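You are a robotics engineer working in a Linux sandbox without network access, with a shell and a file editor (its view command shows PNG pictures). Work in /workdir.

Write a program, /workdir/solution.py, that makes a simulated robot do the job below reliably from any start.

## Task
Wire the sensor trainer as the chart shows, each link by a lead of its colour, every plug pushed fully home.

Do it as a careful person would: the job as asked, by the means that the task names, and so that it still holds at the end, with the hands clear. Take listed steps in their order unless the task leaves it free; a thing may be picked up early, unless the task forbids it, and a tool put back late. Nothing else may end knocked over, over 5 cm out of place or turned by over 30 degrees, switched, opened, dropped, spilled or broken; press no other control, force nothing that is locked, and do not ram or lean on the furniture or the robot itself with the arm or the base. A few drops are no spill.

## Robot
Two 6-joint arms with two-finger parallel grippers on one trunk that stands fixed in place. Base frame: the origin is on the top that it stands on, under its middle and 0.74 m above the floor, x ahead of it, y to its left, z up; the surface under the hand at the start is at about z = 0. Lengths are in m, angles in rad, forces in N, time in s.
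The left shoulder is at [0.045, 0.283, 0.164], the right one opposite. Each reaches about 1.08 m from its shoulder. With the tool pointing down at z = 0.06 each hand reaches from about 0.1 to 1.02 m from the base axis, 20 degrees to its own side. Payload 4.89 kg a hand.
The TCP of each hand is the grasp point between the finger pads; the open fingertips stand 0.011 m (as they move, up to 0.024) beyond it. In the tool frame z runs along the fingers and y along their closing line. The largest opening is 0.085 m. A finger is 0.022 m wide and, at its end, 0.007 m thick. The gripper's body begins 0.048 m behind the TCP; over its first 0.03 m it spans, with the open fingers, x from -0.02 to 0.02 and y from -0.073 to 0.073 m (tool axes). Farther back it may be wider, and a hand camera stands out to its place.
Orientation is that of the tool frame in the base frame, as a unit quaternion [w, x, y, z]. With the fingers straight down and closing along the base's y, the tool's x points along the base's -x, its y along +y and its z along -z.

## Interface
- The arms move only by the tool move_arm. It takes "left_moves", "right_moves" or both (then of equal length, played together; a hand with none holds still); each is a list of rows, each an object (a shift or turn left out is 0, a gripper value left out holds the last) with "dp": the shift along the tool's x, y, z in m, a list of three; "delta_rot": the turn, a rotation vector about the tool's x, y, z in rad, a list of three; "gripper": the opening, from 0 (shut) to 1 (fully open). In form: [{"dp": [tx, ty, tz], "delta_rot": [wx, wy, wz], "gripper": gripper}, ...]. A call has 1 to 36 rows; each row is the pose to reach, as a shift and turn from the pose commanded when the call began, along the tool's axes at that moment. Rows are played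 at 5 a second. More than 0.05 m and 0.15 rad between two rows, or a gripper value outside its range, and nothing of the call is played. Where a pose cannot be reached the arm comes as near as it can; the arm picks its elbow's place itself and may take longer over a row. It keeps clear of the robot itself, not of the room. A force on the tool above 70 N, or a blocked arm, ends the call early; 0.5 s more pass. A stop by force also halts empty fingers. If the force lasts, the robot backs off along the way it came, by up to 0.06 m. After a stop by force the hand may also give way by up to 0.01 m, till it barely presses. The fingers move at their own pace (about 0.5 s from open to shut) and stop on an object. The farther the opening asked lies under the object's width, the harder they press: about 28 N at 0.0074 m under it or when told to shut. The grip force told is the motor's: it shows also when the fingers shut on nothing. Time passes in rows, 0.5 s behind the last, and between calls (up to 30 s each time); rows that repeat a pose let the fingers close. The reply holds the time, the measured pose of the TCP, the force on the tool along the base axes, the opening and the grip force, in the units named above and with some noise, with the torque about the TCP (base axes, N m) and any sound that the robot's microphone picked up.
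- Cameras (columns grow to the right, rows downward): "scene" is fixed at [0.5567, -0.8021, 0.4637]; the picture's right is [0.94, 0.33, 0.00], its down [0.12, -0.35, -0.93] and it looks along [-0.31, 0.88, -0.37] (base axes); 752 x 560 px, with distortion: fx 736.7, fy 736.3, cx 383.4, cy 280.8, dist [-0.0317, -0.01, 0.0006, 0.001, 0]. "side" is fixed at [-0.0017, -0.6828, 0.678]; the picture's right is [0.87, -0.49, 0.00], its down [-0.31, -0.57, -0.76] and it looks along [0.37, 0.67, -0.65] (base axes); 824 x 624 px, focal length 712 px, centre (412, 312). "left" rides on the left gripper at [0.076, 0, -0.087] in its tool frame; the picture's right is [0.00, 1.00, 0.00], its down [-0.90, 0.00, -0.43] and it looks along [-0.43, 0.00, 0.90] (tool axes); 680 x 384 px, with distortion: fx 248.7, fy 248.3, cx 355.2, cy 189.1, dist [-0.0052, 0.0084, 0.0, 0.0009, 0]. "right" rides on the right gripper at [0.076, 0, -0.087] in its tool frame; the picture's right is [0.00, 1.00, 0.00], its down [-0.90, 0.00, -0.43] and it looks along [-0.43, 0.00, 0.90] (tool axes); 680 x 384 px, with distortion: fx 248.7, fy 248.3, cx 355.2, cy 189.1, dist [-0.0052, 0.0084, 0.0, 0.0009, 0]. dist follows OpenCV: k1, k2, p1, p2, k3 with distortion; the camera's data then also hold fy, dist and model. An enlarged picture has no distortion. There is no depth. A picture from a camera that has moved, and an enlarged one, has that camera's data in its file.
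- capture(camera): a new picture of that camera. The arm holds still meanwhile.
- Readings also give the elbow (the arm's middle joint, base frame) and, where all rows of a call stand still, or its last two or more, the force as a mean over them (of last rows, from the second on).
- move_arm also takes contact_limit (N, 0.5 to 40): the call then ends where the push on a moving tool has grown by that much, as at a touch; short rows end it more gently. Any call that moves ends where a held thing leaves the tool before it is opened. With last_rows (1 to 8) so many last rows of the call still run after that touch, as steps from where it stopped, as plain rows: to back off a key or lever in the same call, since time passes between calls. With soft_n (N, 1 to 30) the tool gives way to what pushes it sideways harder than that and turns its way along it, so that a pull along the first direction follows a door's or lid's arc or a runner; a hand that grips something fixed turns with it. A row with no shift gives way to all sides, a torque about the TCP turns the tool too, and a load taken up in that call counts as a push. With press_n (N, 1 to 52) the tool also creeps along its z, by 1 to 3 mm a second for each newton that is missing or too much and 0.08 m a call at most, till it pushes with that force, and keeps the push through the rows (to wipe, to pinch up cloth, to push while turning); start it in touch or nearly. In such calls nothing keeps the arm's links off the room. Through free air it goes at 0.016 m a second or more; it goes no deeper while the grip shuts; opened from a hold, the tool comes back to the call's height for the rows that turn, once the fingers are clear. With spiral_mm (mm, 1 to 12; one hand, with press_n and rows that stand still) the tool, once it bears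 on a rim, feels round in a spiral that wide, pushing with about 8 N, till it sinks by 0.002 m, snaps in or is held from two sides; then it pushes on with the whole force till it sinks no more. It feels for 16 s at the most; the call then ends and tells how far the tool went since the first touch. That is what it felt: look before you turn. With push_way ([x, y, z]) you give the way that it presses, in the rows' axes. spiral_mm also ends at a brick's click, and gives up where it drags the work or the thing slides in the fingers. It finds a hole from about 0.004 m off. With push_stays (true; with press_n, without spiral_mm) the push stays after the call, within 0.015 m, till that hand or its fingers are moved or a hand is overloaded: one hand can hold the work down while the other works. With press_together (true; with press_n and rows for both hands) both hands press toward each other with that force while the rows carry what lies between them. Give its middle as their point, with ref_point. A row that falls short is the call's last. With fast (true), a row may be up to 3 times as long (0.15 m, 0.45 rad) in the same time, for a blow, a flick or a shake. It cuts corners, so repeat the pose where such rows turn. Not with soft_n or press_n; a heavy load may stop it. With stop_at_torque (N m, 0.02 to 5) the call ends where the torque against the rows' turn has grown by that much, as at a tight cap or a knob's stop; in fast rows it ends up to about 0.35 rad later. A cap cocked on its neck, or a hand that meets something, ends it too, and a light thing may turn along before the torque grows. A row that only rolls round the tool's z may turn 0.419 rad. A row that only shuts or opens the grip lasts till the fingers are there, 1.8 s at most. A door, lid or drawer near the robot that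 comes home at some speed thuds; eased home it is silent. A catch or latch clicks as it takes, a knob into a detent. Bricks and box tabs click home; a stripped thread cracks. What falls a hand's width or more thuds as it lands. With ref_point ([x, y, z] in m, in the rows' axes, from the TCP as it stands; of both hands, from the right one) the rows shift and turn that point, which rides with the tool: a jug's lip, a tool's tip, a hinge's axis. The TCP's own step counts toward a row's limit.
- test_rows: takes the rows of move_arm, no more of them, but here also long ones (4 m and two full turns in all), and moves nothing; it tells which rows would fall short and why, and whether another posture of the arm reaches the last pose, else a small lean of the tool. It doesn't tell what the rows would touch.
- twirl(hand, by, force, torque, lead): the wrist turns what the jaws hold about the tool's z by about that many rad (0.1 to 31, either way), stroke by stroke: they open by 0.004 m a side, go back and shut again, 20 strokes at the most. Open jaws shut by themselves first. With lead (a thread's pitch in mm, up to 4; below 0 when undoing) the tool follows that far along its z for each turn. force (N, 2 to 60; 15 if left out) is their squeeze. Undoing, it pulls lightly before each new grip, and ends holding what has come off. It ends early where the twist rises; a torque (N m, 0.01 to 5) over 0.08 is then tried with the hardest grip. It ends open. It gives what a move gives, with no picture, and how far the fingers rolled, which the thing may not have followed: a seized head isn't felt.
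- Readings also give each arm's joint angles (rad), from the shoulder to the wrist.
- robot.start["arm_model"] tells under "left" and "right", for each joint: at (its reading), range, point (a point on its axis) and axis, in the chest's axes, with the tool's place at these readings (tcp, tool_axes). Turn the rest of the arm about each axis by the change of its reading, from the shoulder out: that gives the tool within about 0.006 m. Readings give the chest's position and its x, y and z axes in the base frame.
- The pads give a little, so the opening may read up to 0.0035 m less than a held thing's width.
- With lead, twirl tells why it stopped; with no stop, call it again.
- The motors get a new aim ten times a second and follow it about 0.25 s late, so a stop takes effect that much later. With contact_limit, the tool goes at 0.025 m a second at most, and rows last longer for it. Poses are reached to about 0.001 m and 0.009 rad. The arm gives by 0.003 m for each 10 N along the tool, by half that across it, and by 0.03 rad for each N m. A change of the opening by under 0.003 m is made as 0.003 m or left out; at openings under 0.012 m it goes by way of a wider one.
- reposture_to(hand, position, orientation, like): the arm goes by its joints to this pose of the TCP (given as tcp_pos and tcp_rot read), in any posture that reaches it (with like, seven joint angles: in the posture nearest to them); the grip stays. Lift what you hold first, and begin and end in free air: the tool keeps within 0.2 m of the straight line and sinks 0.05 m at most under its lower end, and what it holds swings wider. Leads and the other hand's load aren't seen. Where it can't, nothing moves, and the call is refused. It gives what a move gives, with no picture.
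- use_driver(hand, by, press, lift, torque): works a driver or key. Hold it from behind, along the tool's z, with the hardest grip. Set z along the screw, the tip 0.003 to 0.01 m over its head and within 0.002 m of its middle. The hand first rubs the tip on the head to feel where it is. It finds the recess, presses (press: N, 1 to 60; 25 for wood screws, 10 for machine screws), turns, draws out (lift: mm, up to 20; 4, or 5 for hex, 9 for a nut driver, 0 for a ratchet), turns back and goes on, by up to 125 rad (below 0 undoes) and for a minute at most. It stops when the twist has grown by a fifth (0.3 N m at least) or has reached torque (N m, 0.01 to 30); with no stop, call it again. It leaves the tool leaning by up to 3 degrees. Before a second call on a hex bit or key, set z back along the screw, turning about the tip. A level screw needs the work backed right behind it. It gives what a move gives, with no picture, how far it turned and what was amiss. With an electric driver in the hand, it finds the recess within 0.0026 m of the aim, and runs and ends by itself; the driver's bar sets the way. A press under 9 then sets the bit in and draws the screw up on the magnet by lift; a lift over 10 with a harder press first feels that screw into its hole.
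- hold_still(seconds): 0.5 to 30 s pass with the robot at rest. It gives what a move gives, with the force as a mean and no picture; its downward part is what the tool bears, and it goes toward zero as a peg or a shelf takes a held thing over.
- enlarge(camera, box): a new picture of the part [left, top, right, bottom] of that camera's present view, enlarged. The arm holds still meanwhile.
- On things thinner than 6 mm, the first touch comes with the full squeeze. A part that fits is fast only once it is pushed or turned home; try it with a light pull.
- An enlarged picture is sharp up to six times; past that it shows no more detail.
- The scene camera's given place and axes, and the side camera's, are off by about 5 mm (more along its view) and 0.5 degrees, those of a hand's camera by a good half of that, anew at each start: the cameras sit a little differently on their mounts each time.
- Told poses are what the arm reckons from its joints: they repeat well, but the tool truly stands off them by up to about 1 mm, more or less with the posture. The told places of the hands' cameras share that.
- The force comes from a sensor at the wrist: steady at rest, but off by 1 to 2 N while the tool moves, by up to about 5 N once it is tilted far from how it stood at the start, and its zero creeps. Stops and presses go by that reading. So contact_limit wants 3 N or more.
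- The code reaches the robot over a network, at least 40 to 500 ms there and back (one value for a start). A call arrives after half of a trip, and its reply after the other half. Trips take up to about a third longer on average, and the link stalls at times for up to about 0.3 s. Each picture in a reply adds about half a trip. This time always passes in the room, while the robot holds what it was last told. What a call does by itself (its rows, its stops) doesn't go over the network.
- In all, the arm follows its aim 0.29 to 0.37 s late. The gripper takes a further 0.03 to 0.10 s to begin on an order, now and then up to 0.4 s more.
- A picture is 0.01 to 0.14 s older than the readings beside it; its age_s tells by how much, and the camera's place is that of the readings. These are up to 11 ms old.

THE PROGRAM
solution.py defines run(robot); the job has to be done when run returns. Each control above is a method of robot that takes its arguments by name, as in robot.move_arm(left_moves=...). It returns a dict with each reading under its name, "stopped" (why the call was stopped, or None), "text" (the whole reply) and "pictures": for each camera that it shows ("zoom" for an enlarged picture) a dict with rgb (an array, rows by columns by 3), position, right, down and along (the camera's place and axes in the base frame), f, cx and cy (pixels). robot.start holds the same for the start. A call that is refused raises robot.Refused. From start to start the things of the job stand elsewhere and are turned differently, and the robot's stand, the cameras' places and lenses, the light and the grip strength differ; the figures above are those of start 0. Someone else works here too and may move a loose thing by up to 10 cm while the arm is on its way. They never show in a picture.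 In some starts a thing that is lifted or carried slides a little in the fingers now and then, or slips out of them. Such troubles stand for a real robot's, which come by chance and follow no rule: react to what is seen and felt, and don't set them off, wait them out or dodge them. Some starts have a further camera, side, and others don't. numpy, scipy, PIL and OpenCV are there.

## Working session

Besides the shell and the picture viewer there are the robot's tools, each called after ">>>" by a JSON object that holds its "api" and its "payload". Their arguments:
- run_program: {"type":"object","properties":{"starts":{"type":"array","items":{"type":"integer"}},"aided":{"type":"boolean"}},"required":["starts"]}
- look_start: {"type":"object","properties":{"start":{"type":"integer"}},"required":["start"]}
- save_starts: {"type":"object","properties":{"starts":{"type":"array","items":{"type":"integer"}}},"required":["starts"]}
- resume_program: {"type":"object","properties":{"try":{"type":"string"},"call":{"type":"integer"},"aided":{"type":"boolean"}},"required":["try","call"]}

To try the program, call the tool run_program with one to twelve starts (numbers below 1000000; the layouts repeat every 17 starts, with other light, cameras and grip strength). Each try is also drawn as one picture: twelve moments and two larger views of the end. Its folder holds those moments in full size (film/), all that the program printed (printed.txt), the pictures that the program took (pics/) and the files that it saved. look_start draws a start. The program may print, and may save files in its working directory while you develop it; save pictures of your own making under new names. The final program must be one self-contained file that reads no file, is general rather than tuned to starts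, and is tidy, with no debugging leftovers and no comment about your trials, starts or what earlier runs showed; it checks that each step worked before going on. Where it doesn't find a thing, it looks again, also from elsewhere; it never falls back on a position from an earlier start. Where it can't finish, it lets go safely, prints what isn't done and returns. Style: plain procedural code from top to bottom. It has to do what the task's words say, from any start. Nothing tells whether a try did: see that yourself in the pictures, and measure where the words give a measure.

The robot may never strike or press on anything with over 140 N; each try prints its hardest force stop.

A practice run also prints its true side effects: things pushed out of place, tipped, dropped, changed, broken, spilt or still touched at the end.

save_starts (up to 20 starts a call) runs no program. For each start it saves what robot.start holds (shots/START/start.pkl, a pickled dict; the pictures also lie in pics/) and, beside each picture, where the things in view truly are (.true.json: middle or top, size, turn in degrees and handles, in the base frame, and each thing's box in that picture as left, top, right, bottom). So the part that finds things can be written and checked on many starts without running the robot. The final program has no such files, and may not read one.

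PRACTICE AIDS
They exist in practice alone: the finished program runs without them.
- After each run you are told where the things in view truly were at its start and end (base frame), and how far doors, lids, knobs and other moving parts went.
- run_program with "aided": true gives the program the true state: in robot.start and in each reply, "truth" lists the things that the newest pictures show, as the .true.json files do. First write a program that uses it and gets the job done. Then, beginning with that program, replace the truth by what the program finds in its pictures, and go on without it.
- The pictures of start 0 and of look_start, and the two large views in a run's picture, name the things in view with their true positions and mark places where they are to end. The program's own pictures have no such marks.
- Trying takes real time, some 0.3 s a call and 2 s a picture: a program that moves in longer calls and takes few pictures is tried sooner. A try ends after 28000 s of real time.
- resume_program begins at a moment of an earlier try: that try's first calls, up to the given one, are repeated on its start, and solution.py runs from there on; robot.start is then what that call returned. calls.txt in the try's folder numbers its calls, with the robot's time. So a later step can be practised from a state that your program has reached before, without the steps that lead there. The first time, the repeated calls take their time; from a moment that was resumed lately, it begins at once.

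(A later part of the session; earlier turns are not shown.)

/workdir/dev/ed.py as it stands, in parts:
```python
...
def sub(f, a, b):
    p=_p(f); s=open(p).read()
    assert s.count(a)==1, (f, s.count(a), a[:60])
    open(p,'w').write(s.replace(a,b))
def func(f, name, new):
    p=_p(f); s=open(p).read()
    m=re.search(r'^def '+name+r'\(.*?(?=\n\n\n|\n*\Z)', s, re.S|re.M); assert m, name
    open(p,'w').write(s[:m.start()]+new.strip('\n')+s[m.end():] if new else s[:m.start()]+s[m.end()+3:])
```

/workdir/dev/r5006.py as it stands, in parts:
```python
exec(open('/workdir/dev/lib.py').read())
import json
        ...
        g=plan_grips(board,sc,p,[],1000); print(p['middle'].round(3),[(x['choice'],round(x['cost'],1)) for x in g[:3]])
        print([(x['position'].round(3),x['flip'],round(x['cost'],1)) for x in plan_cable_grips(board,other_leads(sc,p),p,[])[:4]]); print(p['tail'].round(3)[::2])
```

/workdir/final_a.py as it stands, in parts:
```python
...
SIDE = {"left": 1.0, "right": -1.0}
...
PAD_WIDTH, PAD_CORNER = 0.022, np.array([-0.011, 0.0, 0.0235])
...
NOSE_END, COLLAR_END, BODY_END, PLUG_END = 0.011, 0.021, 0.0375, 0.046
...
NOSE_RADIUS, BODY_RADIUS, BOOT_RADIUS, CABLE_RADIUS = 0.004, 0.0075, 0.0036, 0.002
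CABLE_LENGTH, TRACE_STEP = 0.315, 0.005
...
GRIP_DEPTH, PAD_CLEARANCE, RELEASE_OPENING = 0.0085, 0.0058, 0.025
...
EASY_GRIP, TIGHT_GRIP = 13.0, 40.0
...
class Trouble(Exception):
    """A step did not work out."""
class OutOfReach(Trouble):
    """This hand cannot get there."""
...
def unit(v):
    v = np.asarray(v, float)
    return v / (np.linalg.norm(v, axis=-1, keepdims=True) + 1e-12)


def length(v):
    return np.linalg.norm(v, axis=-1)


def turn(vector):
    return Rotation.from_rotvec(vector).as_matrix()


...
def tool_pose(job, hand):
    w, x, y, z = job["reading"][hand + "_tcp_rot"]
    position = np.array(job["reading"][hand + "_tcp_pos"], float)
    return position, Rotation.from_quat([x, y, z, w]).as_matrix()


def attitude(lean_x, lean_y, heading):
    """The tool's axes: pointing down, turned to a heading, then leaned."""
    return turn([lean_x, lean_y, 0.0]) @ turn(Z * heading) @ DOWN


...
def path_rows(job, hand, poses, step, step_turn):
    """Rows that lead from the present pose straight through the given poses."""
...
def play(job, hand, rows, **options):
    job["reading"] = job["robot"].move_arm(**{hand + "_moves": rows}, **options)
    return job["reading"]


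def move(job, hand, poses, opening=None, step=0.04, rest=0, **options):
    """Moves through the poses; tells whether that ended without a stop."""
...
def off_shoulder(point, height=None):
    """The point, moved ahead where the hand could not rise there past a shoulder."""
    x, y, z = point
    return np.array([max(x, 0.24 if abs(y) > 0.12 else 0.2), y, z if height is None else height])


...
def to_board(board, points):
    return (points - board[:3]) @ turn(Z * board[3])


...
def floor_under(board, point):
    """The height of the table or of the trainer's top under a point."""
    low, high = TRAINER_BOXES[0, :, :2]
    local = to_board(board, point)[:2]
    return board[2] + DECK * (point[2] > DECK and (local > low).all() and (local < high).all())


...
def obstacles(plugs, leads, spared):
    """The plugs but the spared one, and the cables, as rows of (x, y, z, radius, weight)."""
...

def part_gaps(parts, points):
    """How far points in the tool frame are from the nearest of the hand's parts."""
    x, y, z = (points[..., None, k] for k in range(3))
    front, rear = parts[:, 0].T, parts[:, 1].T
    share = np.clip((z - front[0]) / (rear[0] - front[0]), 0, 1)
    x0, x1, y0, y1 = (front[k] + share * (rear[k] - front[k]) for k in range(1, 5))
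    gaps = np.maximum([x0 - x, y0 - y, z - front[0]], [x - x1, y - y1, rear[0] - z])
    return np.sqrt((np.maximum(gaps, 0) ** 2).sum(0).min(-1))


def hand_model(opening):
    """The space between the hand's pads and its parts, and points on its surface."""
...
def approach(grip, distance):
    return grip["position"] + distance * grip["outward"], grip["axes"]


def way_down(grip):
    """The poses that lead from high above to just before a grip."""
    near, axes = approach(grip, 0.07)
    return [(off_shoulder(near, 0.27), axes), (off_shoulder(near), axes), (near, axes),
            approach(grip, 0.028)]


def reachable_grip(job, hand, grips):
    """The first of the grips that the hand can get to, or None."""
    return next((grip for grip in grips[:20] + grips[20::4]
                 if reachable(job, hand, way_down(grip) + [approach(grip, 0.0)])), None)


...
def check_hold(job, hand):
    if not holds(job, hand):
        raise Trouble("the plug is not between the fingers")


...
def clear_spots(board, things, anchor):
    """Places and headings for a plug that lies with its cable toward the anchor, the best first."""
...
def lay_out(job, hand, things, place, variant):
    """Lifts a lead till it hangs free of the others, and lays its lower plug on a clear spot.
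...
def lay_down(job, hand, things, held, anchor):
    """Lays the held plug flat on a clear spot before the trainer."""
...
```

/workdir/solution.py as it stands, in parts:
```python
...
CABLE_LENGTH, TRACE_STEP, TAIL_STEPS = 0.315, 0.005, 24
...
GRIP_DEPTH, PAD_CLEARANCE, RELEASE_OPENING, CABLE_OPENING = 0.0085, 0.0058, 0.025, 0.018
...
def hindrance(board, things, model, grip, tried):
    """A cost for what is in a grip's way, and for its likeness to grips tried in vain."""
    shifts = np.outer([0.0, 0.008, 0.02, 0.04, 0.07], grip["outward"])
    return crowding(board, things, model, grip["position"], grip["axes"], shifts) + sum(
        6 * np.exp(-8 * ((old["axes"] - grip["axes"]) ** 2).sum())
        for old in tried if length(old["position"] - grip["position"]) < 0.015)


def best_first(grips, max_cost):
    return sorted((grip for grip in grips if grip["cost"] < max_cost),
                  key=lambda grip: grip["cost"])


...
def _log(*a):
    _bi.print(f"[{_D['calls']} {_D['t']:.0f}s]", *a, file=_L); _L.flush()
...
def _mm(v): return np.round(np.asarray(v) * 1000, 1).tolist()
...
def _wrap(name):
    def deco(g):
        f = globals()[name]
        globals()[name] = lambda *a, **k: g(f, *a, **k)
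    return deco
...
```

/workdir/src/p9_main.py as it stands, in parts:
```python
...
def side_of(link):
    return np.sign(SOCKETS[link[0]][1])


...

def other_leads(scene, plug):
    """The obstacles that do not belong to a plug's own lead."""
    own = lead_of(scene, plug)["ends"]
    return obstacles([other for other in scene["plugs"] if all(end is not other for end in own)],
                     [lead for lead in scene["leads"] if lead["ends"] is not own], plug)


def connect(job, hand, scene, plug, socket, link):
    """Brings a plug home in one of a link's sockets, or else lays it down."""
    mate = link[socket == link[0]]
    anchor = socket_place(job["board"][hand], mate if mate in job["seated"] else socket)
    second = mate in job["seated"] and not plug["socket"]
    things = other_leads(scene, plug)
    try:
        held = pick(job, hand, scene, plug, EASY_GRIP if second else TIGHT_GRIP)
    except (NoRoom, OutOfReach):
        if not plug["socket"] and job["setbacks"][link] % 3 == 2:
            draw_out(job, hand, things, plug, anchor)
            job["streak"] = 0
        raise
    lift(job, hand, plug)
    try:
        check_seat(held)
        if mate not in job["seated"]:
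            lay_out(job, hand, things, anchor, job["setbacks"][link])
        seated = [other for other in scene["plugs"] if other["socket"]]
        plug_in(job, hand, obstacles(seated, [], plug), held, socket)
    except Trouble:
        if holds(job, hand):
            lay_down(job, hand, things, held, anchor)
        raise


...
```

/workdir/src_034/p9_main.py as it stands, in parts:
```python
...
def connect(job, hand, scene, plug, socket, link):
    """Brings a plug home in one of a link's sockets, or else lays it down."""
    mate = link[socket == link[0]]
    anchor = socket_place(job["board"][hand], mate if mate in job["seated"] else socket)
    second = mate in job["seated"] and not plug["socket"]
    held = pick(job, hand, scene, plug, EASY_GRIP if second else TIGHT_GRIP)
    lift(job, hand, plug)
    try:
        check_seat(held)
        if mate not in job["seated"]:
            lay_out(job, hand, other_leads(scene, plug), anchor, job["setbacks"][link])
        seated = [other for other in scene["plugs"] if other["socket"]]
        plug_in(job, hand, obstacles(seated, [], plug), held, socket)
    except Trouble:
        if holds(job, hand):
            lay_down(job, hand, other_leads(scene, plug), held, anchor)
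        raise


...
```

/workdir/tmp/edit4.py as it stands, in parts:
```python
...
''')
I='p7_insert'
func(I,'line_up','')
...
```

View /tmp/a.png

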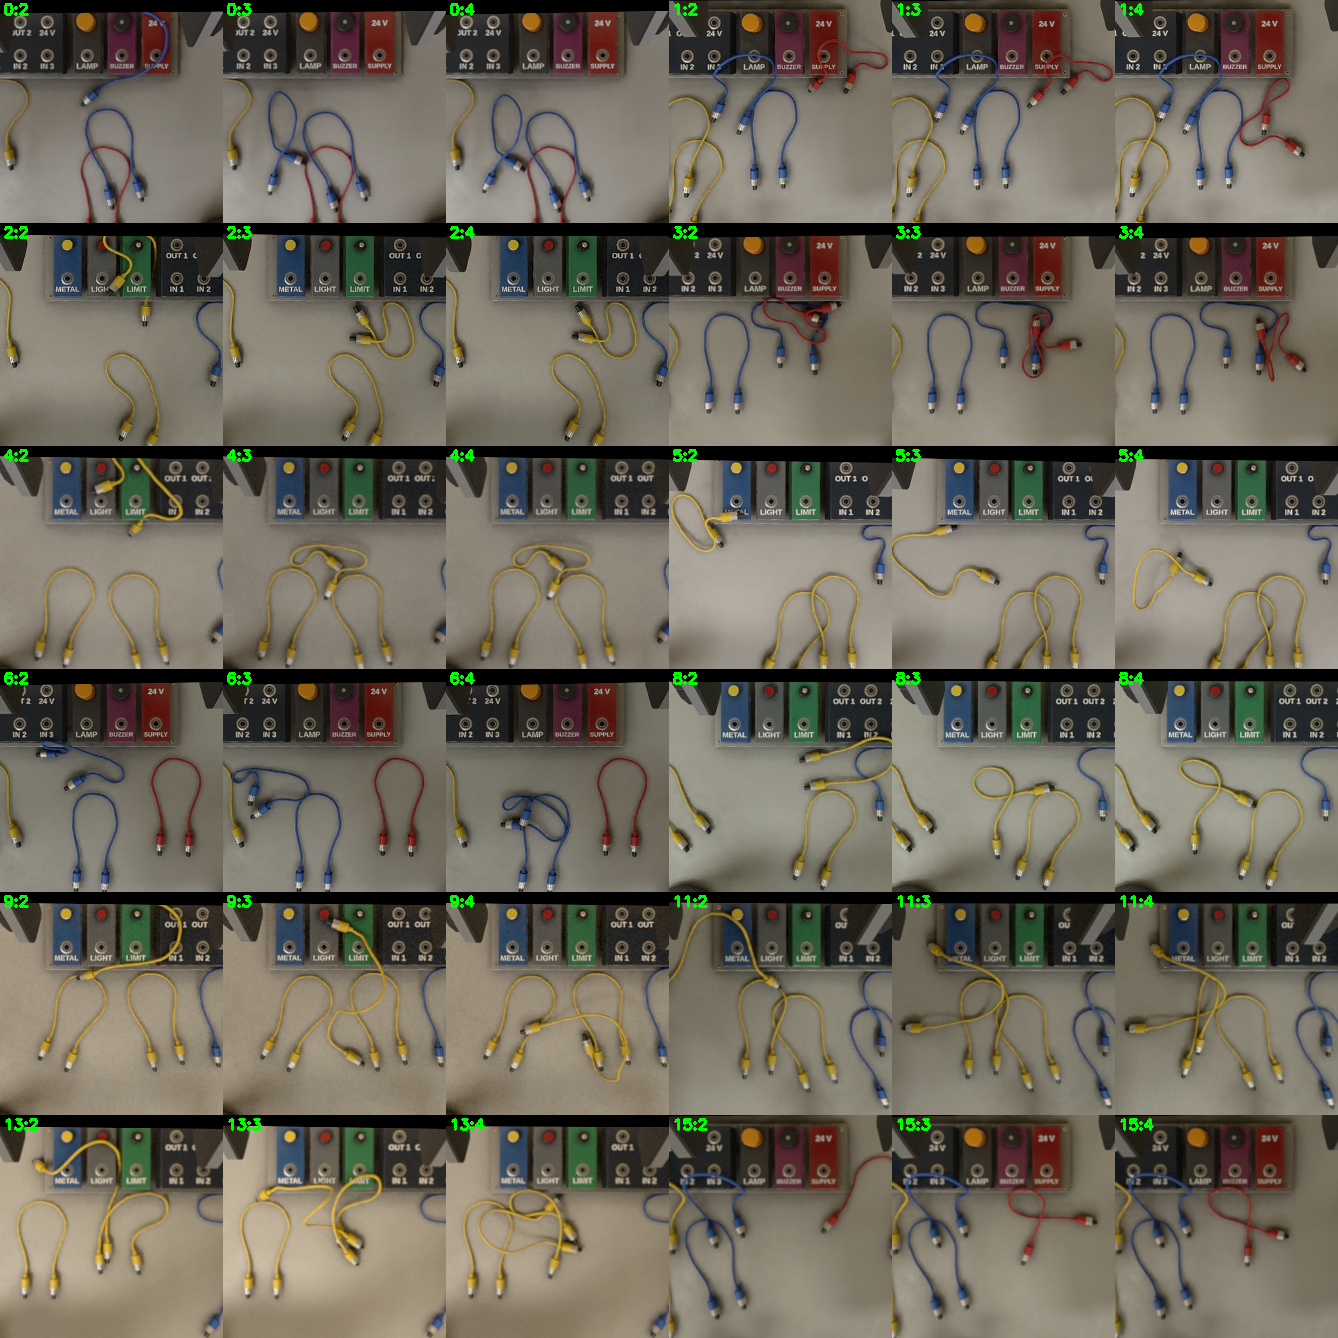

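```bash
cd /workdir && cat > /tmp/e.py <<'P'
import sys; sys.path.insert(0,'/workdir/dev')
from ed import *
func('p6_grip','plan_cable_grips','''
def plan_cable_grips(board, scene, plug, tried):
    """The grips from above on the cable behind a plug, the best first."""
    tail, things = plug["tail"], obstacles(scene["plugs"], scene["leads"], None)
    things = things[length(things[:, None, :3] - tail[2:]).min(1) > TRACE_STEP]
    model, grips = hand_model(CABLE_OPENING), []
    for index in range(3, TAIL_STEPS - 3):
        point, way = tail[index], unit(tail[index + 2] - tail[index - 2])
        tips = max(point[2] - GRIP_DEPTH, floor_under(board, point) + 5e-4)
        bearing = np.arctan2(way[1], way[0])
        flip = np.pi * np.round(bearing / np.pi)
        grip = {"position": np.r_[point[:2], tips + PAD_CORNER[2]], "outward": Z,
                "axes": attitude(0.0, 0.0, bearing - flip), "flip": flip,
                "from_tip": PLUG_END + index * TRACE_STEP}
        grip["cost"] = hindrance(board, things, model, grip, tried) + 0.3 * index + 9 * way[2] ** 2
        grips.append(grip)
    return best_first(grips, TIGHT_GRIP)
''')
func('p7_insert','draw_out','''
def draw_out(job, hand, scene, plug, anchor):
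    """Takes a plug that the fingers cannot get at to a clear spot by its cable."""
    board = job["board"][hand]
    grip = reachable_grip(job, hand, plan_cable_grips(board, scene, plug, job["tried"]))
    if grip is None:
        raise OutOfReach(f"the {hand} hand gets at neither the {plug['colour']} plug nor its cable")
    job["tried"].append(grip)
    if not move(job, hand, way_down(grip), CABLE_OPENING, 0.03):
        raise Trouble("the way to the cable is blocked")
    move(job, hand, [approach(grip, 0.0)], step=0.003, contact_limit=8)
    move(job, hand, [tool_pose(job, hand)], 0.0, rest=4)
    if job["reading"][hand + "_gripper_width"] < CABLE_RADIUS / 2:
        raise Trouble("the cable is not between the fingers")
    tip, heading = clear_spots(board, other_leads(scene, plug), anchor)[0]
    axes = attitude(0.0, 0.0, np.clip(heading - grip["flip"], -2.0, 2.0))
    poses = [(off_shoulder(grip["position"], 0.22), grip["axes"]), (off_shoulder(tip, 0.22), axes)]
    if not move(job, hand, poses, step=0.015, contact_limit=10):
        move(job, hand, [approach(grip, 0.03)], step=0.015, contact_limit=20)
        raise Trouble("the cable is caught")
    move(job, hand, [(off_shoulder(tip, grip["from_tip"] + 0.02), axes),
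                     (off_shoulder(tip + 0.09 * turn(Z * heading) @ X, 0.045), axes)], step=0.008)
''')
sub('p9_main','''    things = other_leads(scene, plug)
    try:
        held = pick''','''    try:
        held = pick''')
sub('p9_main','draw_out(job, hand, things, plug, anchor)','draw_out(job, hand, scene, plug, anchor)')
sub('p9_main','lay_out(job, hand, things, anchor','lay_out(job, hand, other_leads(scene, plug), anchor')
sub('p9_main','lay_down(job, hand, things, held, anchor)','lay_down(job, hand, other_leads(scene, plug), held, anchor)')
import re
s=open('/workdir/src/p9_main.py').read()
moved=[re.search(r'^def '+n+r'\(.*?(?=\n\n\n)',s,re.S|re.M).group(0) for n in ('lead_of','other_leads')]
func('p9_main','lead_of',''); func('p9_main','other_leads','')
sub('p6_grip','def part_gaps(','\n\n\n'.join(moved)+'\n\n\ndef part_gaps(')
P
python3 /tmp/e.py
cat > dev/x_drop.py <<'P'

_S = {'drops': 0, 't0': _tm.time()}
def next_link(job):
    if 'rng' not in _S:
        _S['rng'] = np.random.default_rng(int(abs(job['board']['left'][0]) * 1e7)); _S['side'] = _S['rng'].choice([-1, 1]); _log('PRINT SIDE', _S['side'])
    if _tm.time() - _S['t0'] > 4500: return None
    return min((link for link in job["links"] if link not in job["made"] and side_of(link) == _S['side']),
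               key=lambda link: job["setbacks"][link] // 9, default=None)
@_wrap('carry')
def _(f, job, hand, poses, step, rest=0):
    rng = _S['rng']
    if _S['drops'] < len(job['made']) * 1.5 and rng.random() < (0.55 if step == 0.02 else 0.15):
        rows = path_rows(job, hand, poses, step, 0.14)[:36]; k = rng.integers(len(rows) // 2, len(rows))
        play(job, hand, rows[:k + 1]); _S['drops'] += 1
        _log('PRINT DROP', step, _mm(to_board(job['board'][hand], tool_pose(job, hand)[0])))
        move(job, hand, [tool_pose(job, hand)], 0.022, rest=3); move(job, hand, [tool_pose(job, hand)], 0.0, rest=2)
        check_hold(job, hand)
    return f(job, hand, poses, step, rest)
P
./build.sh && cat dev/x_drop.py >> solution.py && python3 -m py_compile solution.py && rm -rf __pycache__; diff <(cat $(ls src/p*.py | LC_ALL=C sort)) final_a.py | grep -c '^[<>]'; awk 'length>101' src/p*.py; sed -i 's/plan_cable_grips(board,other_leads(sc,p),p/plan_cable_grips(board,sc,p/' dev/r5006.py; python3 dev/r5006.py | tail -14 | head -1
```

```text
1703 solution.py
117
[(array([ 0.371, -0.06 ,  0.043]), np.float64(3.141592653589793), np.float64(4.2)), (array([ 0.369, -0.056,  0.045]), np.float64(3.141592653589793), np.float64(4.8)), (array([ 0.368, -0.052,  0.047]), np.float64(3.141592653589793), np.float64(5.3)), (array([ 0.368, -0.047,  0.049]), np.float64(0.0), np.float64(5.6))]
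```

>>> {"api": "run_program", "payload": {"starts": [17,18,36,37,21,39,7,25,10,12,14,16], "aided": true}}

```text
start 17: the program ran to its end; ended at 1705 s after 722 calls; force stops 0; side effects: none; picture: runs/036_start17/film.png
truly, at the start (base frame, m): yellow lead middle [0.374, 0.217, 0.004]; yellow plug middle [0.307, 0.248, 0.008], turned -78.0 degrees; yellow plug middle [0.318, 0.197, 0.008], turned -78.0 degrees; yellow lead middle [0.343, 0.099, 0.003]; yellow plug middle [0.264, 0.13, 0.008], turned -102.0 degrees; yellow plug middle [0.253, 0.079, 0.008], turned -102.0 degrees; yellow lead middle [0.332, 0.0, 0.003]; yellow plug middle [0.236, 0.03, 0.008], turned -80.0 degrees; yellow plug middle [0.245, -0.021, 0.008], turned -81.0 degrees; blue lead middle [0.29, -0.139, 0.006]; blue plug middle [0.208, -0.085, 0.007], turned -109.0 degrees; blue plug middle [0.191, -0.134, 0.008], turned -104.0 degrees; blue lead middle [0.269, -0.2, 0.004]; blue plug middle [0.17, -0.206, 0.007], turned -72.0 degrees; blue plug middle [0.188, -0.254, 0.008], turned -73.0 degrees; red lead middle [0.203, -0.194, 0.003]
truly, at the end (base frame, m): yellow lead middle [0.444, 0.078, 0.065]; yellow plug middle [0.428, -0.01, 0.054], turned -89.0 degrees; yellow plug middle [0.428, 0.173, 0.054], turned -93.0 degrees; yellow lead middle [0.451, -0.028, 0.123]; yellow plug middle [0.428, -0.055, 0.054], turned 133.0 degrees; yellow plug middle [0.428, 0.057, 0.054], turned -94.0 degrees; yellow lead middle [0.413, -0.016, 0.064]; yellow plug middle [0.429, -0.1, 0.054], turned -137.0 degrees; yellow plug middle [0.428, 0.115, 0.054], turned 79.0 degrees; blue lead middle [0.29, -0.139, 0.006]; blue plug middle [0.208, -0.085, 0.007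], turned -109.0 degrees; blue plug middle [0.191, -0.134, 0.008], turned -104.0 degrees; blue lead middle [0.269, -0.2, 0.004]; blue plug middle [0.17, -0.206, 0.007], turned -72.0 degrees; blue plug middle [0.188, -0.254, 0.008], turned -73.0 degrees; red lead middle [0.203, -0.194, 0.003]

start 18: the program ran to its end; ended at 1749 s after 724 calls; force stops 0; side effects: none; picture: runs/036_start18/film.png
truly, at the start (base frame, m): yellow lead middle [0.307, 0.356, 0.003]; yellow plug middle [0.209, 0.353, 0.008], turned -73.0 degrees; yellow plug middle [0.224, 0.304, 0.008], turned -73.0 degrees; yellow lead middle [0.167, 0.052, 0.003]; yellow plug middle [0.084, 0.105, 0.008], turned -107.0 degrees; yellow plug middle [0.069, 0.055, 0.008], turned -107.0 degrees; yellow lead middle [0.244, 0.071, 0.004]; yellow plug middle [0.155, 0.114, 0.008], turned -100.0 degrees; yellow plug middle [0.146, 0.063, 0.007], turned -100.0 degrees; blue lead middle [0.341, -0.048, 0.032]; blue plug middle [0.279, 0.009, 0.008], turned -115.0 degrees; blue plug middle [0.257, -0.038, 0.008], turned -115.0 degrees; blue lead middle [0.255, -0.089, 0.003]; blue plug middle [0.159, -0.057, 0.008], turned -87.0 degrees; blue plug middle [0.162, -0.109, 0.008], turned -87.0 degrees; red lead middle [0.328, -0.216, 0.003]
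truly, at the end (base frame, m): yellow lead middle [0.367, 0.196, 0.072]; yellow plug middle [0.378, 0.09, 0.054], turned -142.0 degrees; yellow plug middle [0.378, 0.273, 0.054], turned 45.0 degrees; yellow lead middle [0.373, 0.114, 0.069]; yellow plug middle [0.378, 0.215, 0.054], turned -120.0 degrees; yellow plug middle [0.378, 0.0, 0.054], turned 47.0 degrees; yellow lead middle [0.401, 0.129, 0.097]; yellow plug middle [0.378, 0.045, 0.054], turned -89.0 degrees; yellow plug middle [0.378, 0.157, 0.054], turned -99.0 degrees; blue lead middle [0.338, -0.048, 0.03]; blue plug middle [0.271, 0.012, 0.008], turned -123.0 degrees; blue plug middle [0.257, -0.037, 0.008], turned -115.0 degrees; blue lead middle [0.255, -0.089, 0.003]; blue plug middle [0.159, -0.057, 0.008], turned -87.0 degrees; blue plug middle [0.162, -0.109, 0.008], turned -87.0 degrees; red lead middle [0.328, -0.216, 0.003]

start 36: the program ran to its end; ended at 1412 s after 547 calls; force stops 0; side effects: none; picture: runs/036_start36/film.png
truly, at the start (base frame, m): yellow lead middle [0.377, 0.37, 0.003]; yellow plug middle [0.279, 0.374, 0.008], turned -77.0 degrees; yellow plug middle [0.291, 0.324, 0.008], turned -77.0 degrees; yellow lead middle [0.233, 0.103, 0.003]; yellow plug middle [0.157, 0.119, 0.008], turned -116.0 degrees; yellow plug middle [0.134, 0.073, 0.008], turned -116.0 degrees; yellow lead middle [0.352, 0.057, 0.003]; yellow plug middle [0.265, 0.077, 0.008], turned -65.0 degrees; yellow plug middle [0.286, 0.03, 0.008], turned -65.0 degrees; blue lead middle [0.336, -0.067, 0.003]; blue plug middle [0.256, -0.044, 0.008], turned -106.0 degrees; blue plug middle [0.242, -0.093, 0.008], turned -106.0 degrees; blue lead middle [0.377, -0.145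, 0.031]; blue plug middle [0.29, -0.158, 0.008], turned -70.0 degrees; blue plug middle [0.307, -0.207, 0.008], turned -70.0 degrees; red lead middle [0.312, -0.237, 0.003]
truly, at the end (base frame, m): yellow lead middle [0.457, 0.123, 0.123]; yellow plug middle [0.428, 0.04, 0.054], turned 132.0 degrees; yellow plug middle [0.428, 0.223, 0.054], turned -78.0 degrees; yellow lead middle [0.429, 0.073, 0.068]; yellow plug middle [0.428, -0.005, 0.054], turned 178.0 degrees; yellow plug middle [0.428, 0.107, 0.054], turned -93.0 degrees; yellow lead middle [0.43, 0.066, 0.082]; yellow plug middle [0.429, 0.165, 0.054], turned 83.0 degrees; yellow plug middle [0.428, -0.05, 0.054], turned -81.0 degrees; blue lead middle [0.336, -0.068, 0.003]; blue plug middle [0.256, -0.044, 0.008], turned -106.0 degrees; blue plug middle [0.242, -0.093, 0.008], turned -105.0 degrees; blue lead middle [0.377, -0.145, 0.031]; blue plug middle [0.29, -0.158, 0.008], turned -70.0 degrees; blue plug middle [0.307, -0.207, 0.008], turned -70.0 degrees; red lead middle [0.312, -0.237, 0.003]

start 37: the program ran to its end; ended at 1148 s after 450 calls; force stops 0; side effects: none; picture: runs/036_start37/film.png
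truly, at the start (base frame, m): yellow lead middle [0.38, 0.32, 0.003]; yellow plug middle [0.289, 0.356, 0.008], turned -96.0 degrees; yellow plug middle [0.283, 0.305, 0.008], turned -97.0 degrees; yellow lead middle [0.352, 0.193, 0.021]; yellow plug middle [0.259, 0.176, 0.007], turned -62.0 degrees; yellow plug middle [0.284, 0.13, 0.008], turned -62.0 degrees; yellow lead middle [0.294, 0.08, 0.003]; yellow plug middle [0.202, 0.114, 0.008], turned -95.0 degrees; yellow plug middle [0.198, 0.062, 0.008], turned -95.0 degrees; blue lead middle [0.302, -0.054, 0.003]; blue plug middle [0.208, -0.026, 0.008], turned -91.0 degrees; blue plug middle [0.206, -0.078, 0.008], turned -91.0 degrees; blue lead middle [0.359, -0.171, 0.004]; blue plug middle [0.289, -0.155, 0.008], turned -92.0 degrees; blue plug middle [0.288, -0.207, 0.008], turned -92.0 degrees; red lead middle [0.381, -0.281, 0.003]
truly, at the end (base frame, m): yellow lead middle [0.38, 0.32, 0.003]; yellow plug middle [0.289, 0.356, 0.008], turned -96.0 degrees; yellow plug middle [0.283, 0.305, 0.008], turned -97.0 degrees; yellow lead middle [0.352, 0.193, 0.021]; yellow plug middle [0.259, 0.176, 0.007], turned -62.0 degrees; yellow plug middle [0.284, 0.13, 0.008], turned -62.0 degrees; yellow lead middle [0.294, 0.08, 0.003]; yellow plug middle [0.202, 0.114, 0.008], turned -95.0 degrees; yellow plug middle [0.198, 0.062, 0.008], turned -95.0 degrees; blue lead middle [0.452, -0.075, 0.127]; blue plug middle [0.428, -0.175, 0.054], turned -145.0 degrees; blue plug middle [0.484, -0.005, 0.054], turned 31.0 degrees; blue lead middle [0.47, -0.066, 0.104]; blue plug middle [0.428, -0.117, 0.054], turned 30.0 degrees; blue plug middle [0.484, 0.04, 0.054], turned 60.0 degrees; red lead middle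 [0.459, -0.143, 0.068]

start 21: the program ran to its end; ended at 1111 s after 515 calls; force stops 0; side effects: none; picture: runs/036_start21/film.png
truly, at the start (base frame, m): yellow lead middle [0.247, 0.275, 0.003]; yellow plug middle [0.163, 0.324, 0.008], turned -105.0 degrees; yellow plug middle [0.15, 0.275, 0.008], turned -105.0 degrees; yellow lead middle [0.238, 0.15, 0.003]; yellow plug middle [0.14, 0.149, 0.008], turned -74.0 degrees; yellow plug middle [0.155, 0.099, 0.008], turned -74.0 degrees; yellow lead middle [0.368, 0.095, 0.006]; yellow plug middle [0.315, 0.121, 0.008], turned -96.0 degrees; yellow plug middle [0.309, 0.069, 0.008], turned -96.0 degrees; blue lead middle [0.261, -0.041, 0.003]; blue plug middle [0.19, -0.002, 0.008], turned -128.0 degrees; blue plug middle [0.158, -0.043, 0.008], turned -128.0 degrees; blue lead middle [0.362, -0.111, 0.003]; blue plug middle [0.307, -0.074, 0.008], turned -107.0 degrees; blue plug middle [0.292, -0.123, 0.008], turned -107.0 degrees; red lead middle [0.404, -0.277, 0.003]
truly, at the end (base frame, m): yellow lead middle [0.415, 0.079, 0.136]; yellow plug middle [0.428, 0.045, 0.054], turned 152.0 degrees; yellow plug middle [0.428, 0.157, 0.054], turned 134.0 degrees; yellow lead middle [0.404, 0.105, 0.075]; yellow plug middle [0.428, 0.0, 0.054], turned -133.0 degrees; yellow plug middle [0.427, 0.215, 0.055], turned 135.0 degrees; yellow lead middle [0.43, 0.209, 0.084]; yellow plug middle [0.428, 0.273, 0.054], turned -61.0 degrees; yellow plug middle [0.428, 0.09, 0.054], turned -103.0 degrees; blue lead middle [0.261, -0.041, 0.003]; blue plug middle [0.19, -0.002, 0.008], turned -128.0 degrees; blue plug middle [0.158, -0.043, 0.008], turned -128.0 degrees; blue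 lead middle [0.362, -0.111, 0.003]; blue plug middle [0.307, -0.074, 0.008], turned -107.0 degrees; blue plug middle [0.292, -0.123, 0.008], turned -107.0 degrees; red lead middle [0.404, -0.277, 0.003]

start 39: the program ran to its end; ended at 1117 s after 453 calls; force stops 0; side effects: none; picture: runs/036_start39/film.png
truly, at the start (base frame, m): yellow lead middle [0.207, 0.105, 0.003]; yellow plug middle [0.131, 0.167, 0.008], turned -114.0 degrees; yellow plug middle [0.11, 0.119, 0.008], turned -114.0 degrees; yellow lead middle [0.236, 0.043, 0.004]; yellow plug middle [0.139, 0.067, 0.008], turned -90.0 degrees; yellow plug middle [0.144, 0.015, 0.008], turned -90.0 degrees; yellow lead middle [0.355, 0.054, 0.004]; yellow plug middle [0.297, 0.086, 0.008], turned -116.0 degrees; yellow plug middle [0.273, 0.042, 0.007], turned -117.0 degrees; blue lead middle [0.364, -0.073, 0.004]; blue plug middle [0.302, -0.035, 0.008], turned -92.0 degrees; blue plug middle [0.3, -0.087, 0.008], turned -92.0 degrees; blue lead middle [0.339, -0.165, 0.004]; blue plug middle [0.246, -0.146, 0.008], turned -75.0 degrees; blue plug middle [0.26, -0.195, 0.008], turned -75.0 degrees; red lead middle [0.273, -0.191, 0.003]
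truly, at the end (base frame, m): yellow lead middle [0.207, 0.105, 0.003]; yellow plug middle [0.131, 0.167, 0.008], turned -114.0 degrees; yellow plug middle [0.11, 0.119, 0.008], turned -114.0 degrees; yellow lead middle [0.236, 0.043, 0.004]; yellow plug middle [0.139, 0.067, 0.008], turned -90.0 degrees; yellow plug middle [0.144, 0.015, 0.008], turned -90.0 degrees; yellow lead middle [0.354, 0.055, 0.003]; yellow plug middle [0.297, 0.086, 0.008], turned -116.0 degrees; yellow plug middle [0.272, 0.05, 0.008], turned -121.0 degrees; blue lead middle [0.456, -0.019, 0.09]; blue plug middle [0.484, 0.04, 0.054], turned 109.0 degrees; blue plug middle [0.429, -0.117, 0.055], turned 64.0 degrees; blue lead middle [0.481, -0.078, 0.129]; blue plug middle [0.429, -0.175, 0.054], turned -84.0 degrees; blue plug middle [0.484, -0.005, 0.054], turned 120.0 degrees; red lead middle [0.503, -0.157, 0.104]

start 7: the program ran to its end; ended at 1055 s after 379 calls; force stops 0; side effects: none; picture: runs/036_start7/film.png
truly, at the start (base frame, m): yellow lead middle [0.336, 0.345, 0.003]; yellow plug middle [0.244, 0.313, 0.008], turned -55.0 degrees; yellow plug middle [0.273, 0.27, 0.008], turned -55.0 degrees; yellow lead middle [0.336, 0.159, 0.003]; yellow plug middle [0.259, 0.204, 0.008], turned -113.0 degrees; yellow plug middle [0.239, 0.157, 0.008], turned -113.0 degrees; yellow lead middle [0.366, 0.056, 0.004]; yellow plug middle [0.297, 0.076, 0.008], turned -68.0 degrees; yellow plug middle [0.316, 0.028, 0.008], turned -68.0 degrees; blue lead middle [0.331, -0.018, 0.007]; blue plug middle [0.233, -0.037, 0.008], turned -60.0 degrees; blue plug middle [0.259, -0.081, 0.008], turned -60.0 degrees; blue lead middle [0.268, -0.098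, 0.003]; blue plug middle [0.169, -0.098, 0.008], turned -75.0 degrees; blue plug middle [0.183, -0.148, 0.008], turned -75.0 degrees; red lead middle [0.385, -0.268, 0.003]
truly, at the end (base frame, m): yellow lead middle [0.44, 0.145, 0.075]; yellow plug middle [0.428, 0.04, 0.054], turned 100.0 degrees; yellow plug middle [0.428, 0.223, 0.054], turned -73.0 degrees; yellow lead middle [0.452, 0.067, 0.124]; yellow plug middle [0.428, 0.165, 0.054], turned -29.0 degrees; yellow plug middle [0.428, -0.05, 0.054], turned -84.0 degrees; yellow lead middle [0.452, 0.023, 0.106]; yellow plug middle [0.428, 0.107, 0.054], turned -104.0 degrees; yellow plug middle [0.428, -0.005, 0.054], turned -117.0 degrees; blue lead middle [0.327, -0.009, 0.003]; blue plug middle [0.233, -0.034, 0.008], turned -54.0 degrees; blue plug middle [0.262, -0.085, 0.008], turned -50.0 degrees; blue lead middle [0.267, -0.098, 0.003]; blue plug middle [0.169, -0.098, 0.008], turned -74.0 degrees; blue plug middle [0.183, -0.148, 0.008], turned -75.0 degrees; red lead middle [0.385, -0.268, 0.003]

start 25: the program ran to its end; ended at 1203 s after 446 calls; force stops 0; side effects: none; picture: runs/036_start25/film.png
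truly, at the start (base frame, m): yellow lead middle [0.306, 0.467, 0.003]; yellow plug middle [0.217, 0.427, 0.008], turned -50.0 degrees; yellow plug middle [0.25, 0.387, 0.008], turned -51.0 degrees; yellow lead middle [0.25, 0.161, 0.003]; yellow plug middle [0.167, 0.214, 0.008], turned -107.0 degrees; yellow plug middle [0.152, 0.165, 0.008], turned -107.0 degrees; yellow lead middle [0.34, 0.188, 0.008]; yellow plug middle [0.241, 0.189, 0.008], turned -69.0 degrees; yellow plug middle [0.261, 0.142, 0.008], turned -68.0 degrees; blue lead middle [0.354, 0.042, 0.003]; blue plug middle [0.277, 0.066, 0.008], turned -89.0 degrees; blue plug middle [0.278, 0.014, 0.008], turned -89.0 degrees; blue lead middle [0.279, -0.047, 0.003]; blue plug middle [0.181, -0.042, 0.008], turned -77.0 degrees; blue plug middle [0.193, -0.093, 0.008], turned -77.0 degrees; red lead middle [0.391, -0.167, 0.003]
truly, at the end (base frame, m): yellow lead middle [0.44, 0.244, 0.067]; yellow plug middle [0.428, 0.14, 0.054], turned 159.0 degrees; yellow plug middle [0.428, 0.323, 0.054], turned -59.0 degrees; yellow lead middle [0.423, 0.157, 0.138]; yellow plug middle [0.428, 0.207, 0.054], turned -85.0 degrees; yellow plug middle [0.428, 0.095, 0.054], turned -80.0 degrees; yellow lead middle [0.428, 0.154, 0.126]; yellow plug middle [0.428, 0.265, 0.054], turned -158.0 degrees; yellow plug middle [0.428, 0.05, 0.054], turned 147.0 degrees; blue lead middle [0.353, 0.042, 0.003]; blue plug middle [0.276, 0.066, 0.008], turned -90.0 degrees; blue plug middle [0.278, 0.014, 0.008], turned -89.0 degrees; blue lead middle [0.279, -0.047, 0.003]; blue plug middle [0.181, -0.042, 0.008], turned -77.0 degrees; blue plug middle [0.193, -0.093, 0.008], turned -77.0 degrees; red lead middle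 [0.391, -0.167, 0.003]

start 10: the program ran to its end; ended at 976 s after 378 calls; force stops 0; side effects: none; picture: runs/036_start10/film.png
truly, at the start (base frame, m): yellow lead middle [0.251, 0.254, 0.003]; yellow plug middle [0.154, 0.268, 0.008], turned -83.0 degrees; yellow plug middle [0.16, 0.217, 0.008], turned -83.0 degrees; yellow lead middle [0.337, 0.173, 0.018]; yellow plug middle [0.254, 0.19, 0.007], turned -85.0 degrees; yellow plug middle [0.258, 0.141, 0.007], turned -85.0 degrees; yellow lead middle [0.306, 0.069, 0.003]; yellow plug middle [0.209, 0.059, 0.008], turned -68.0 degrees; yellow plug middle [0.228, 0.011, 0.008], turned -68.0 degrees; blue lead middle [0.279, -0.041, 0.003]; blue plug middle [0.181, -0.038, 0.008], turned -76.0 degrees; blue plug middle [0.193, -0.088, 0.008], turned -76.0 degrees; blue lead middle [0.321, -0.228, 0.003]; blue plug middle [0.253, -0.157, 0.008], turned -121.0 degrees; blue plug middle [0.226, -0.202, 0.008], turned -121.0 degrees; red lead middle [0.241, -0.225, 0.01]
truly, at the end (base frame, m): yellow lead middle [0.423, 0.046, 0.083]; yellow plug middle [0.428, -0.05, 0.054], turned 170.0 degrees; yellow plug middle [0.428, 0.165, 0.054], turned 151.0 degrees; yellow lead middle [0.464, 0.135, 0.115]; yellow plug middle [0.428, 0.04, 0.054], turned -11.0 degrees; yellow plug middle [0.428, 0.223, 0.054], turned -91.0 degrees; yellow lead middle [0.429, 0.097, 0.089]; yellow plug middle [0.428, 0.107, 0.054], turned 46.0 degrees; yellow plug middle [0.428, -0.005, 0.054], turned -51.0 degrees; blue lead middle [0.279, -0.04, 0.003]; blue plug middle [0.181, -0.037, 0.008], turned -74.0 degrees; blue plug middle [0.193, -0.088, 0.008], turned -76.0 degrees; blue lead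 middle [0.321, -0.228, 0.003]; blue plug middle [0.253, -0.157, 0.008], turned -121.0 degrees; blue plug middle [0.226, -0.202, 0.008], turned -121.0 degrees; red lead middle [0.241, -0.225, 0.01]

start 12: the program ran to its end; ended at 1405 s after 547 calls; force stops 0; side effects: none; picture: runs/036_start12/film.png
truly, at the start (base frame, m): yellow lead middle [0.406, 0.234, 0.019]; yellow plug middle [0.327, 0.287, 0.008], turned -94.0 degrees; yellow plug middle [0.323, 0.236, 0.008], turned -94.0 degrees; yellow lead middle [0.299, 0.145, 0.003]; yellow plug middle [0.208, 0.179, 0.008], turned -95.0 degrees; yellow plug middle [0.203, 0.128, 0.008], turned -95.0 degrees; yellow lead middle [0.371, -0.001, 0.003]; yellow plug middle [0.318, 0.021, 0.008], turned -81.0 degrees; yellow plug middle [0.326, -0.03, 0.008], turned -81.0 degrees; blue lead middle [0.297, -0.138, 0.003]; blue plug middle [0.206, -0.101, 0.008], turned -97.0 degrees; blue plug middle [0.199, -0.152, 0.008], turned -97.0 degrees; blue lead middle [0.362, -0.237, 0.01]; blue plug middle [0.285, -0.211, 0.008], turned -91.0 degrees; blue plug middle [0.284, -0.263, 0.008], turned -91.0 degrees; red lead middle [0.311, -0.344, 0.003]
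truly, at the end (base frame, m): yellow lead middle [0.442, 0.084, 0.087]; yellow plug middle [0.428, -0.01, 0.054], turned -89.0 degrees; yellow plug middle [0.428, 0.173, 0.054], turned -97.0 degrees; yellow lead middle [0.432, 0.02, 0.072]; yellow plug middle [0.428, -0.055, 0.054], turned 98.0 degrees; yellow plug middle [0.428, 0.057, 0.054], turned -84.0 degrees; yellow lead middle [0.433, -0.003, 0.105]; yellow plug middle [0.428, -0.1, 0.054], turned 125.0 degrees; yellow plug middle [0.428, 0.115, 0.054], turned -111.0 degrees; blue lead middle [0.297, -0.138, 0.003]; blue plug middle [0.206, -0.101, 0.008], turned -97.0 degrees; blue plug middle [0.199, -0.152, 0.008], turned -97.0 degrees; blue lead middle [0.362, -0.237, 0.01]; blue plug middle [0.285, -0.211, 0.008], turned -91.0 degrees; blue plug middle [0.284, -0.263, 0.008], turned -91.0 degrees; red lead middle [0.311, -0.344, 0.003]

start 14: the program ran to its end; ended at 1067 s after 385 calls; force stops 0; side effects: none; picture: runs/036_start14/film.png
truly, at the start (base frame, m): yellow lead middle [0.343, 0.256, 0.003]; yellow plug middle [0.252, 0.27, 0.008], turned -80.0 degrees; yellow plug middle [0.261, 0.219, 0.008], turned -80.0 degrees; yellow lead middle [0.318, 0.126, 0.003]; yellow plug middle [0.232, 0.174, 0.008], turned -104.0 degrees; yellow plug middle [0.22, 0.123, 0.008], turned -104.0 degrees; yellow lead middle [0.29, 0.041, 0.004]; yellow plug middle [0.199, 0.075, 0.008], turned -98.0 degrees; yellow plug middle [0.192, 0.024, 0.008], turned -98.0 degrees; blue lead middle [0.362, -0.047, 0.003]; blue plug middle [0.296, -0.012, 0.008], turned -85.0 degrees; blue plug middle [0.3, -0.063, 0.008], turned -85.0 degrees; blue lead middle [0.258, -0.111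, 0.003]; blue plug middle [0.157, -0.125, 0.008], turned -57.0 degrees; blue plug middle [0.185, -0.168, 0.008], turned -57.0 degrees; red lead middle [0.344, -0.313, 0.003]
truly, at the end (base frame, m): yellow lead middle [0.446, 0.116, 0.125]; yellow plug middle [0.428, 0.04, 0.054], turned 99.0 degrees; yellow plug middle [0.428, 0.223, 0.054], turned -81.0 degrees; yellow lead middle [0.433, 0.085, 0.093]; yellow plug middle [0.428, 0.107, 0.054], turned 43.0 degrees; yellow plug middle [0.428, -0.005, 0.054], turned 162.0 degrees; yellow lead middle [0.404, 0.054, 0.108]; yellow plug middle [0.428, -0.05, 0.054], turned 140.0 degrees; yellow plug middle [0.428, 0.165, 0.054], turned -27.0 degrees; blue lead middle [0.362, -0.047, 0.003]; blue plug middle [0.295, -0.012, 0.008], turned -85.0 degrees; blue plug middle [0.3, -0.063, 0.008], turned -85.0 degrees; blue lead middle [0.258, -0.111, 0.003]; blue plug middle [0.157, -0.125, 0.008], turned -57.0 degrees; blue plug middle [0.185, -0.168, 0.008], turned -57.0 degrees; red lead middle [0.344, -0.313, 0.003]

start 16: the program ran to its end; ended at 1730 s after 658 calls; force stops 0; side effects: none; picture: runs/036_start16/film.png
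truly, at the start (base frame, m): yellow lead middle [0.439, 0.302, 0.003]; yellow plug middle [0.341, 0.309, 0.008], turned -79.0 degrees; yellow plug middle [0.351, 0.259, 0.008], turned -79.0 degrees; yellow lead middle [0.243, 0.134, 0.003]; yellow plug middle [0.147, 0.115, 0.008], turned -64.0 degrees; yellow plug middle [0.169, 0.069, 0.008], turned -64.0 degrees; yellow lead middle [0.368, -0.001, 0.004]; yellow plug middle [0.317, 0.026, 0.008], turned -91.0 degrees; yellow plug middle [0.317, -0.025, 0.008], turned -91.0 degrees; blue lead middle [0.313, -0.087, 0.003]; blue plug middle [0.211, -0.093, 0.008], turned -60.0 degrees; blue plug middle [0.237, -0.137, 0.008], turned -61.0 degrees; blue lead middle [0.247, -0.228, 0.003]; blue plug middle [0.165, -0.173, 0.008], turned -109.0 degrees; blue plug middle [0.149, -0.222, 0.008], turned -109.0 degrees; red lead middle [0.441, -0.399, 0.003]
truly, at the end (base frame, m): yellow lead middle [0.439, 0.302, 0.003]; yellow plug middle [0.341, 0.309, 0.008], turned -79.0 degrees; yellow plug middle [0.351, 0.259, 0.008], turned -79.0 degrees; yellow lead middle [0.243, 0.134, 0.003]; yellow plug middle [0.147, 0.115, 0.008], turned -64.0 degrees; yellow plug middle [0.169, 0.069, 0.008], turned -64.0 degrees; yellow lead middle [0.361, 0.005, 0.003]; yellow plug middle [0.317, 0.027, 0.008], turned -88.0 degrees; yellow plug middle [0.308, -0.006, 0.008], turned -102.0 degrees; blue lead middle [0.482, -0.086, 0.111]; blue plug middle [0.426, -0.166, 0.054], turned -167.0 degrees; blue plug middle [0.481, -0.008, 0.054], turned -16.0 degrees; blue lead middle [0.472, -0.149, 0.085]; blue plug middle [0.426, -0.224, 0.054], turned -98.0 degrees; blue plug middle [0.481, -0.053, 0.054], turned 98.0 degrees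; red lead middle [0.485, -0.194, 0.124]
```

```bash
cd /workdir; for r in runs/036_start*; do echo "== $r $(grep -c 'lead: done' $r/log.txt) done, $(grep -c SURVEY $r/log.txt) surveys, $(grep -c 'PRINT DROP' $r/log.txt) drops, $(grep real $r/log.txt | cut -d' ' -f4)s"; grep -E "PRINT|REPLUG|NOT HOME|Error|  HOME" $r/log.txt | grep -v -E "lead: done|NOT DONE|SIDE" | cut -d']' -f2- | sed -E -e 's/ PRINT //' -e 's/.*DROP.*/DROP/' -e 's/.*not between.*/nb/' -e 's/.*no room.*/noroom/' -e 's/.*cannot get at.*/unreach/' -e 's/.*REPLUG.*/REPLUG/' -e 's/.*NOT HOME.*/NOTHOME/' -e 's/ *HOME depth.*/+/' -e 's/.*DRAW OUT.*/DRAW/' -e 's/.*gripped anew.*/anew/' -e 's/^[A-Z]* to [A-Z0-9 ]*: //' | cut -c1-45 | tr '\n' '|'; echo; done
```

```text
== runs/036_start10 3 done, 10 surveys, 3 drops, 1785s
+|+|DROP|nb|DROP|nb|+|+|DROP|nb|+|+|
== runs/036_start12 3 done, 16 surveys, 3 drops, 2576s
+|+|+|DROP|nb|DROP|nb|REPLUG|+|noroom|noroom|REPLUG|+|NOTHOME|NOTHOME|the plug does not go home in IN 1.|+|+|DROP|nb|+|+|
== runs/036_start14 3 done, 10 surveys, 3 drops, 1983s
+|+|DROP|nb|+|DROP|nb|+|DROP|nb|+|+|
== runs/036_start16 3 done, 23 surveys, 3 drops, 3016s
+|+|DROP|nb|DROP|nb|+|+|the two plugs do not seem to be on one lead.|the two plugs do not seem to be on one lead.|+|the two plugs do not seem to be on one lead.|the two plugs do not seem to be on one lead.|+|the two plugs do not seem to be on one lead.|the two plugs do not seem to be on one lead.|+|the two plugs do not seem to be on one lead.|+|DROP|nb|+|
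== runs/036_start17 3 done, 22 surveys, 3 drops, 3365s
+|anew|+|+|+|+|DROP|nb|DROP|nb|REPLUG|DROP|nb|anew|+|nb|NOTHOME|anew|REPLUG|NOTHOME|+|the loose end for IN 3 is not found.|the loose end for IN 3 is not found.|REPLUG|+|the loose end for IN 3 is not found.|the loose end for IN 3 is not found.|REPLUG|+|+|
== runs/036_start18 3 done, 21 surveys, 3 drops, 3131s
+|noroom|noroom|REPLUG|+|nb|noroom|REPLUG|+|noroom|DRAW|noroom|+|+|DROP|nb|anew|REPLUG|+|+|DROP|nb|DROP|nb|+|anew|+|
== runs/036_start21 3 done, 12 surveys, 3 drops, 2304s
+|+|DROP|nb|DROP|nb|anew|+|+|DROP|nb|NOTHOME|NOTHOME|anew|+|+|
== runs/036_start25 3 done, 11 surveys, 3 drops, 2224s
+|+|DROP|nb|DROP|nb|+|+|NOTHOME|anew|+|DROP|nb|+|
== runs/036_start36 3 done, 16 surveys, 3 drops, 2340s
+|+|DROP|nb|DROP|nb|anew|+|+|the fingers do not get down beside the plug.|noroom|the fingers do not get down beside the plug.|the yellow plug has moved.|DROP|nb|anew|+|+|
== runs/036_start37 3 done, 13 surveys, 3 drops, 2207s
+|noroom|noroom|REPLUG|+|+|DROP|nb|DROP|nb|+|+|DROP|nb|+|+|
== runs/036_start39 3 done, 14 surveys, 3 drops, 2144s
+|+|DROP|nb|+|+|DROP|nb|DROP|nb|+|the loose end for OUT 1 is not found.|the blue plug is no longer where it was seen.|REPLUG|+|nb|+|
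== runs/036_start7 3 done, 10 surveys, 3 drops, 2009s
+|+|DROP|nb|+|DROP|nb|+|DROP|nb|+|+|
```

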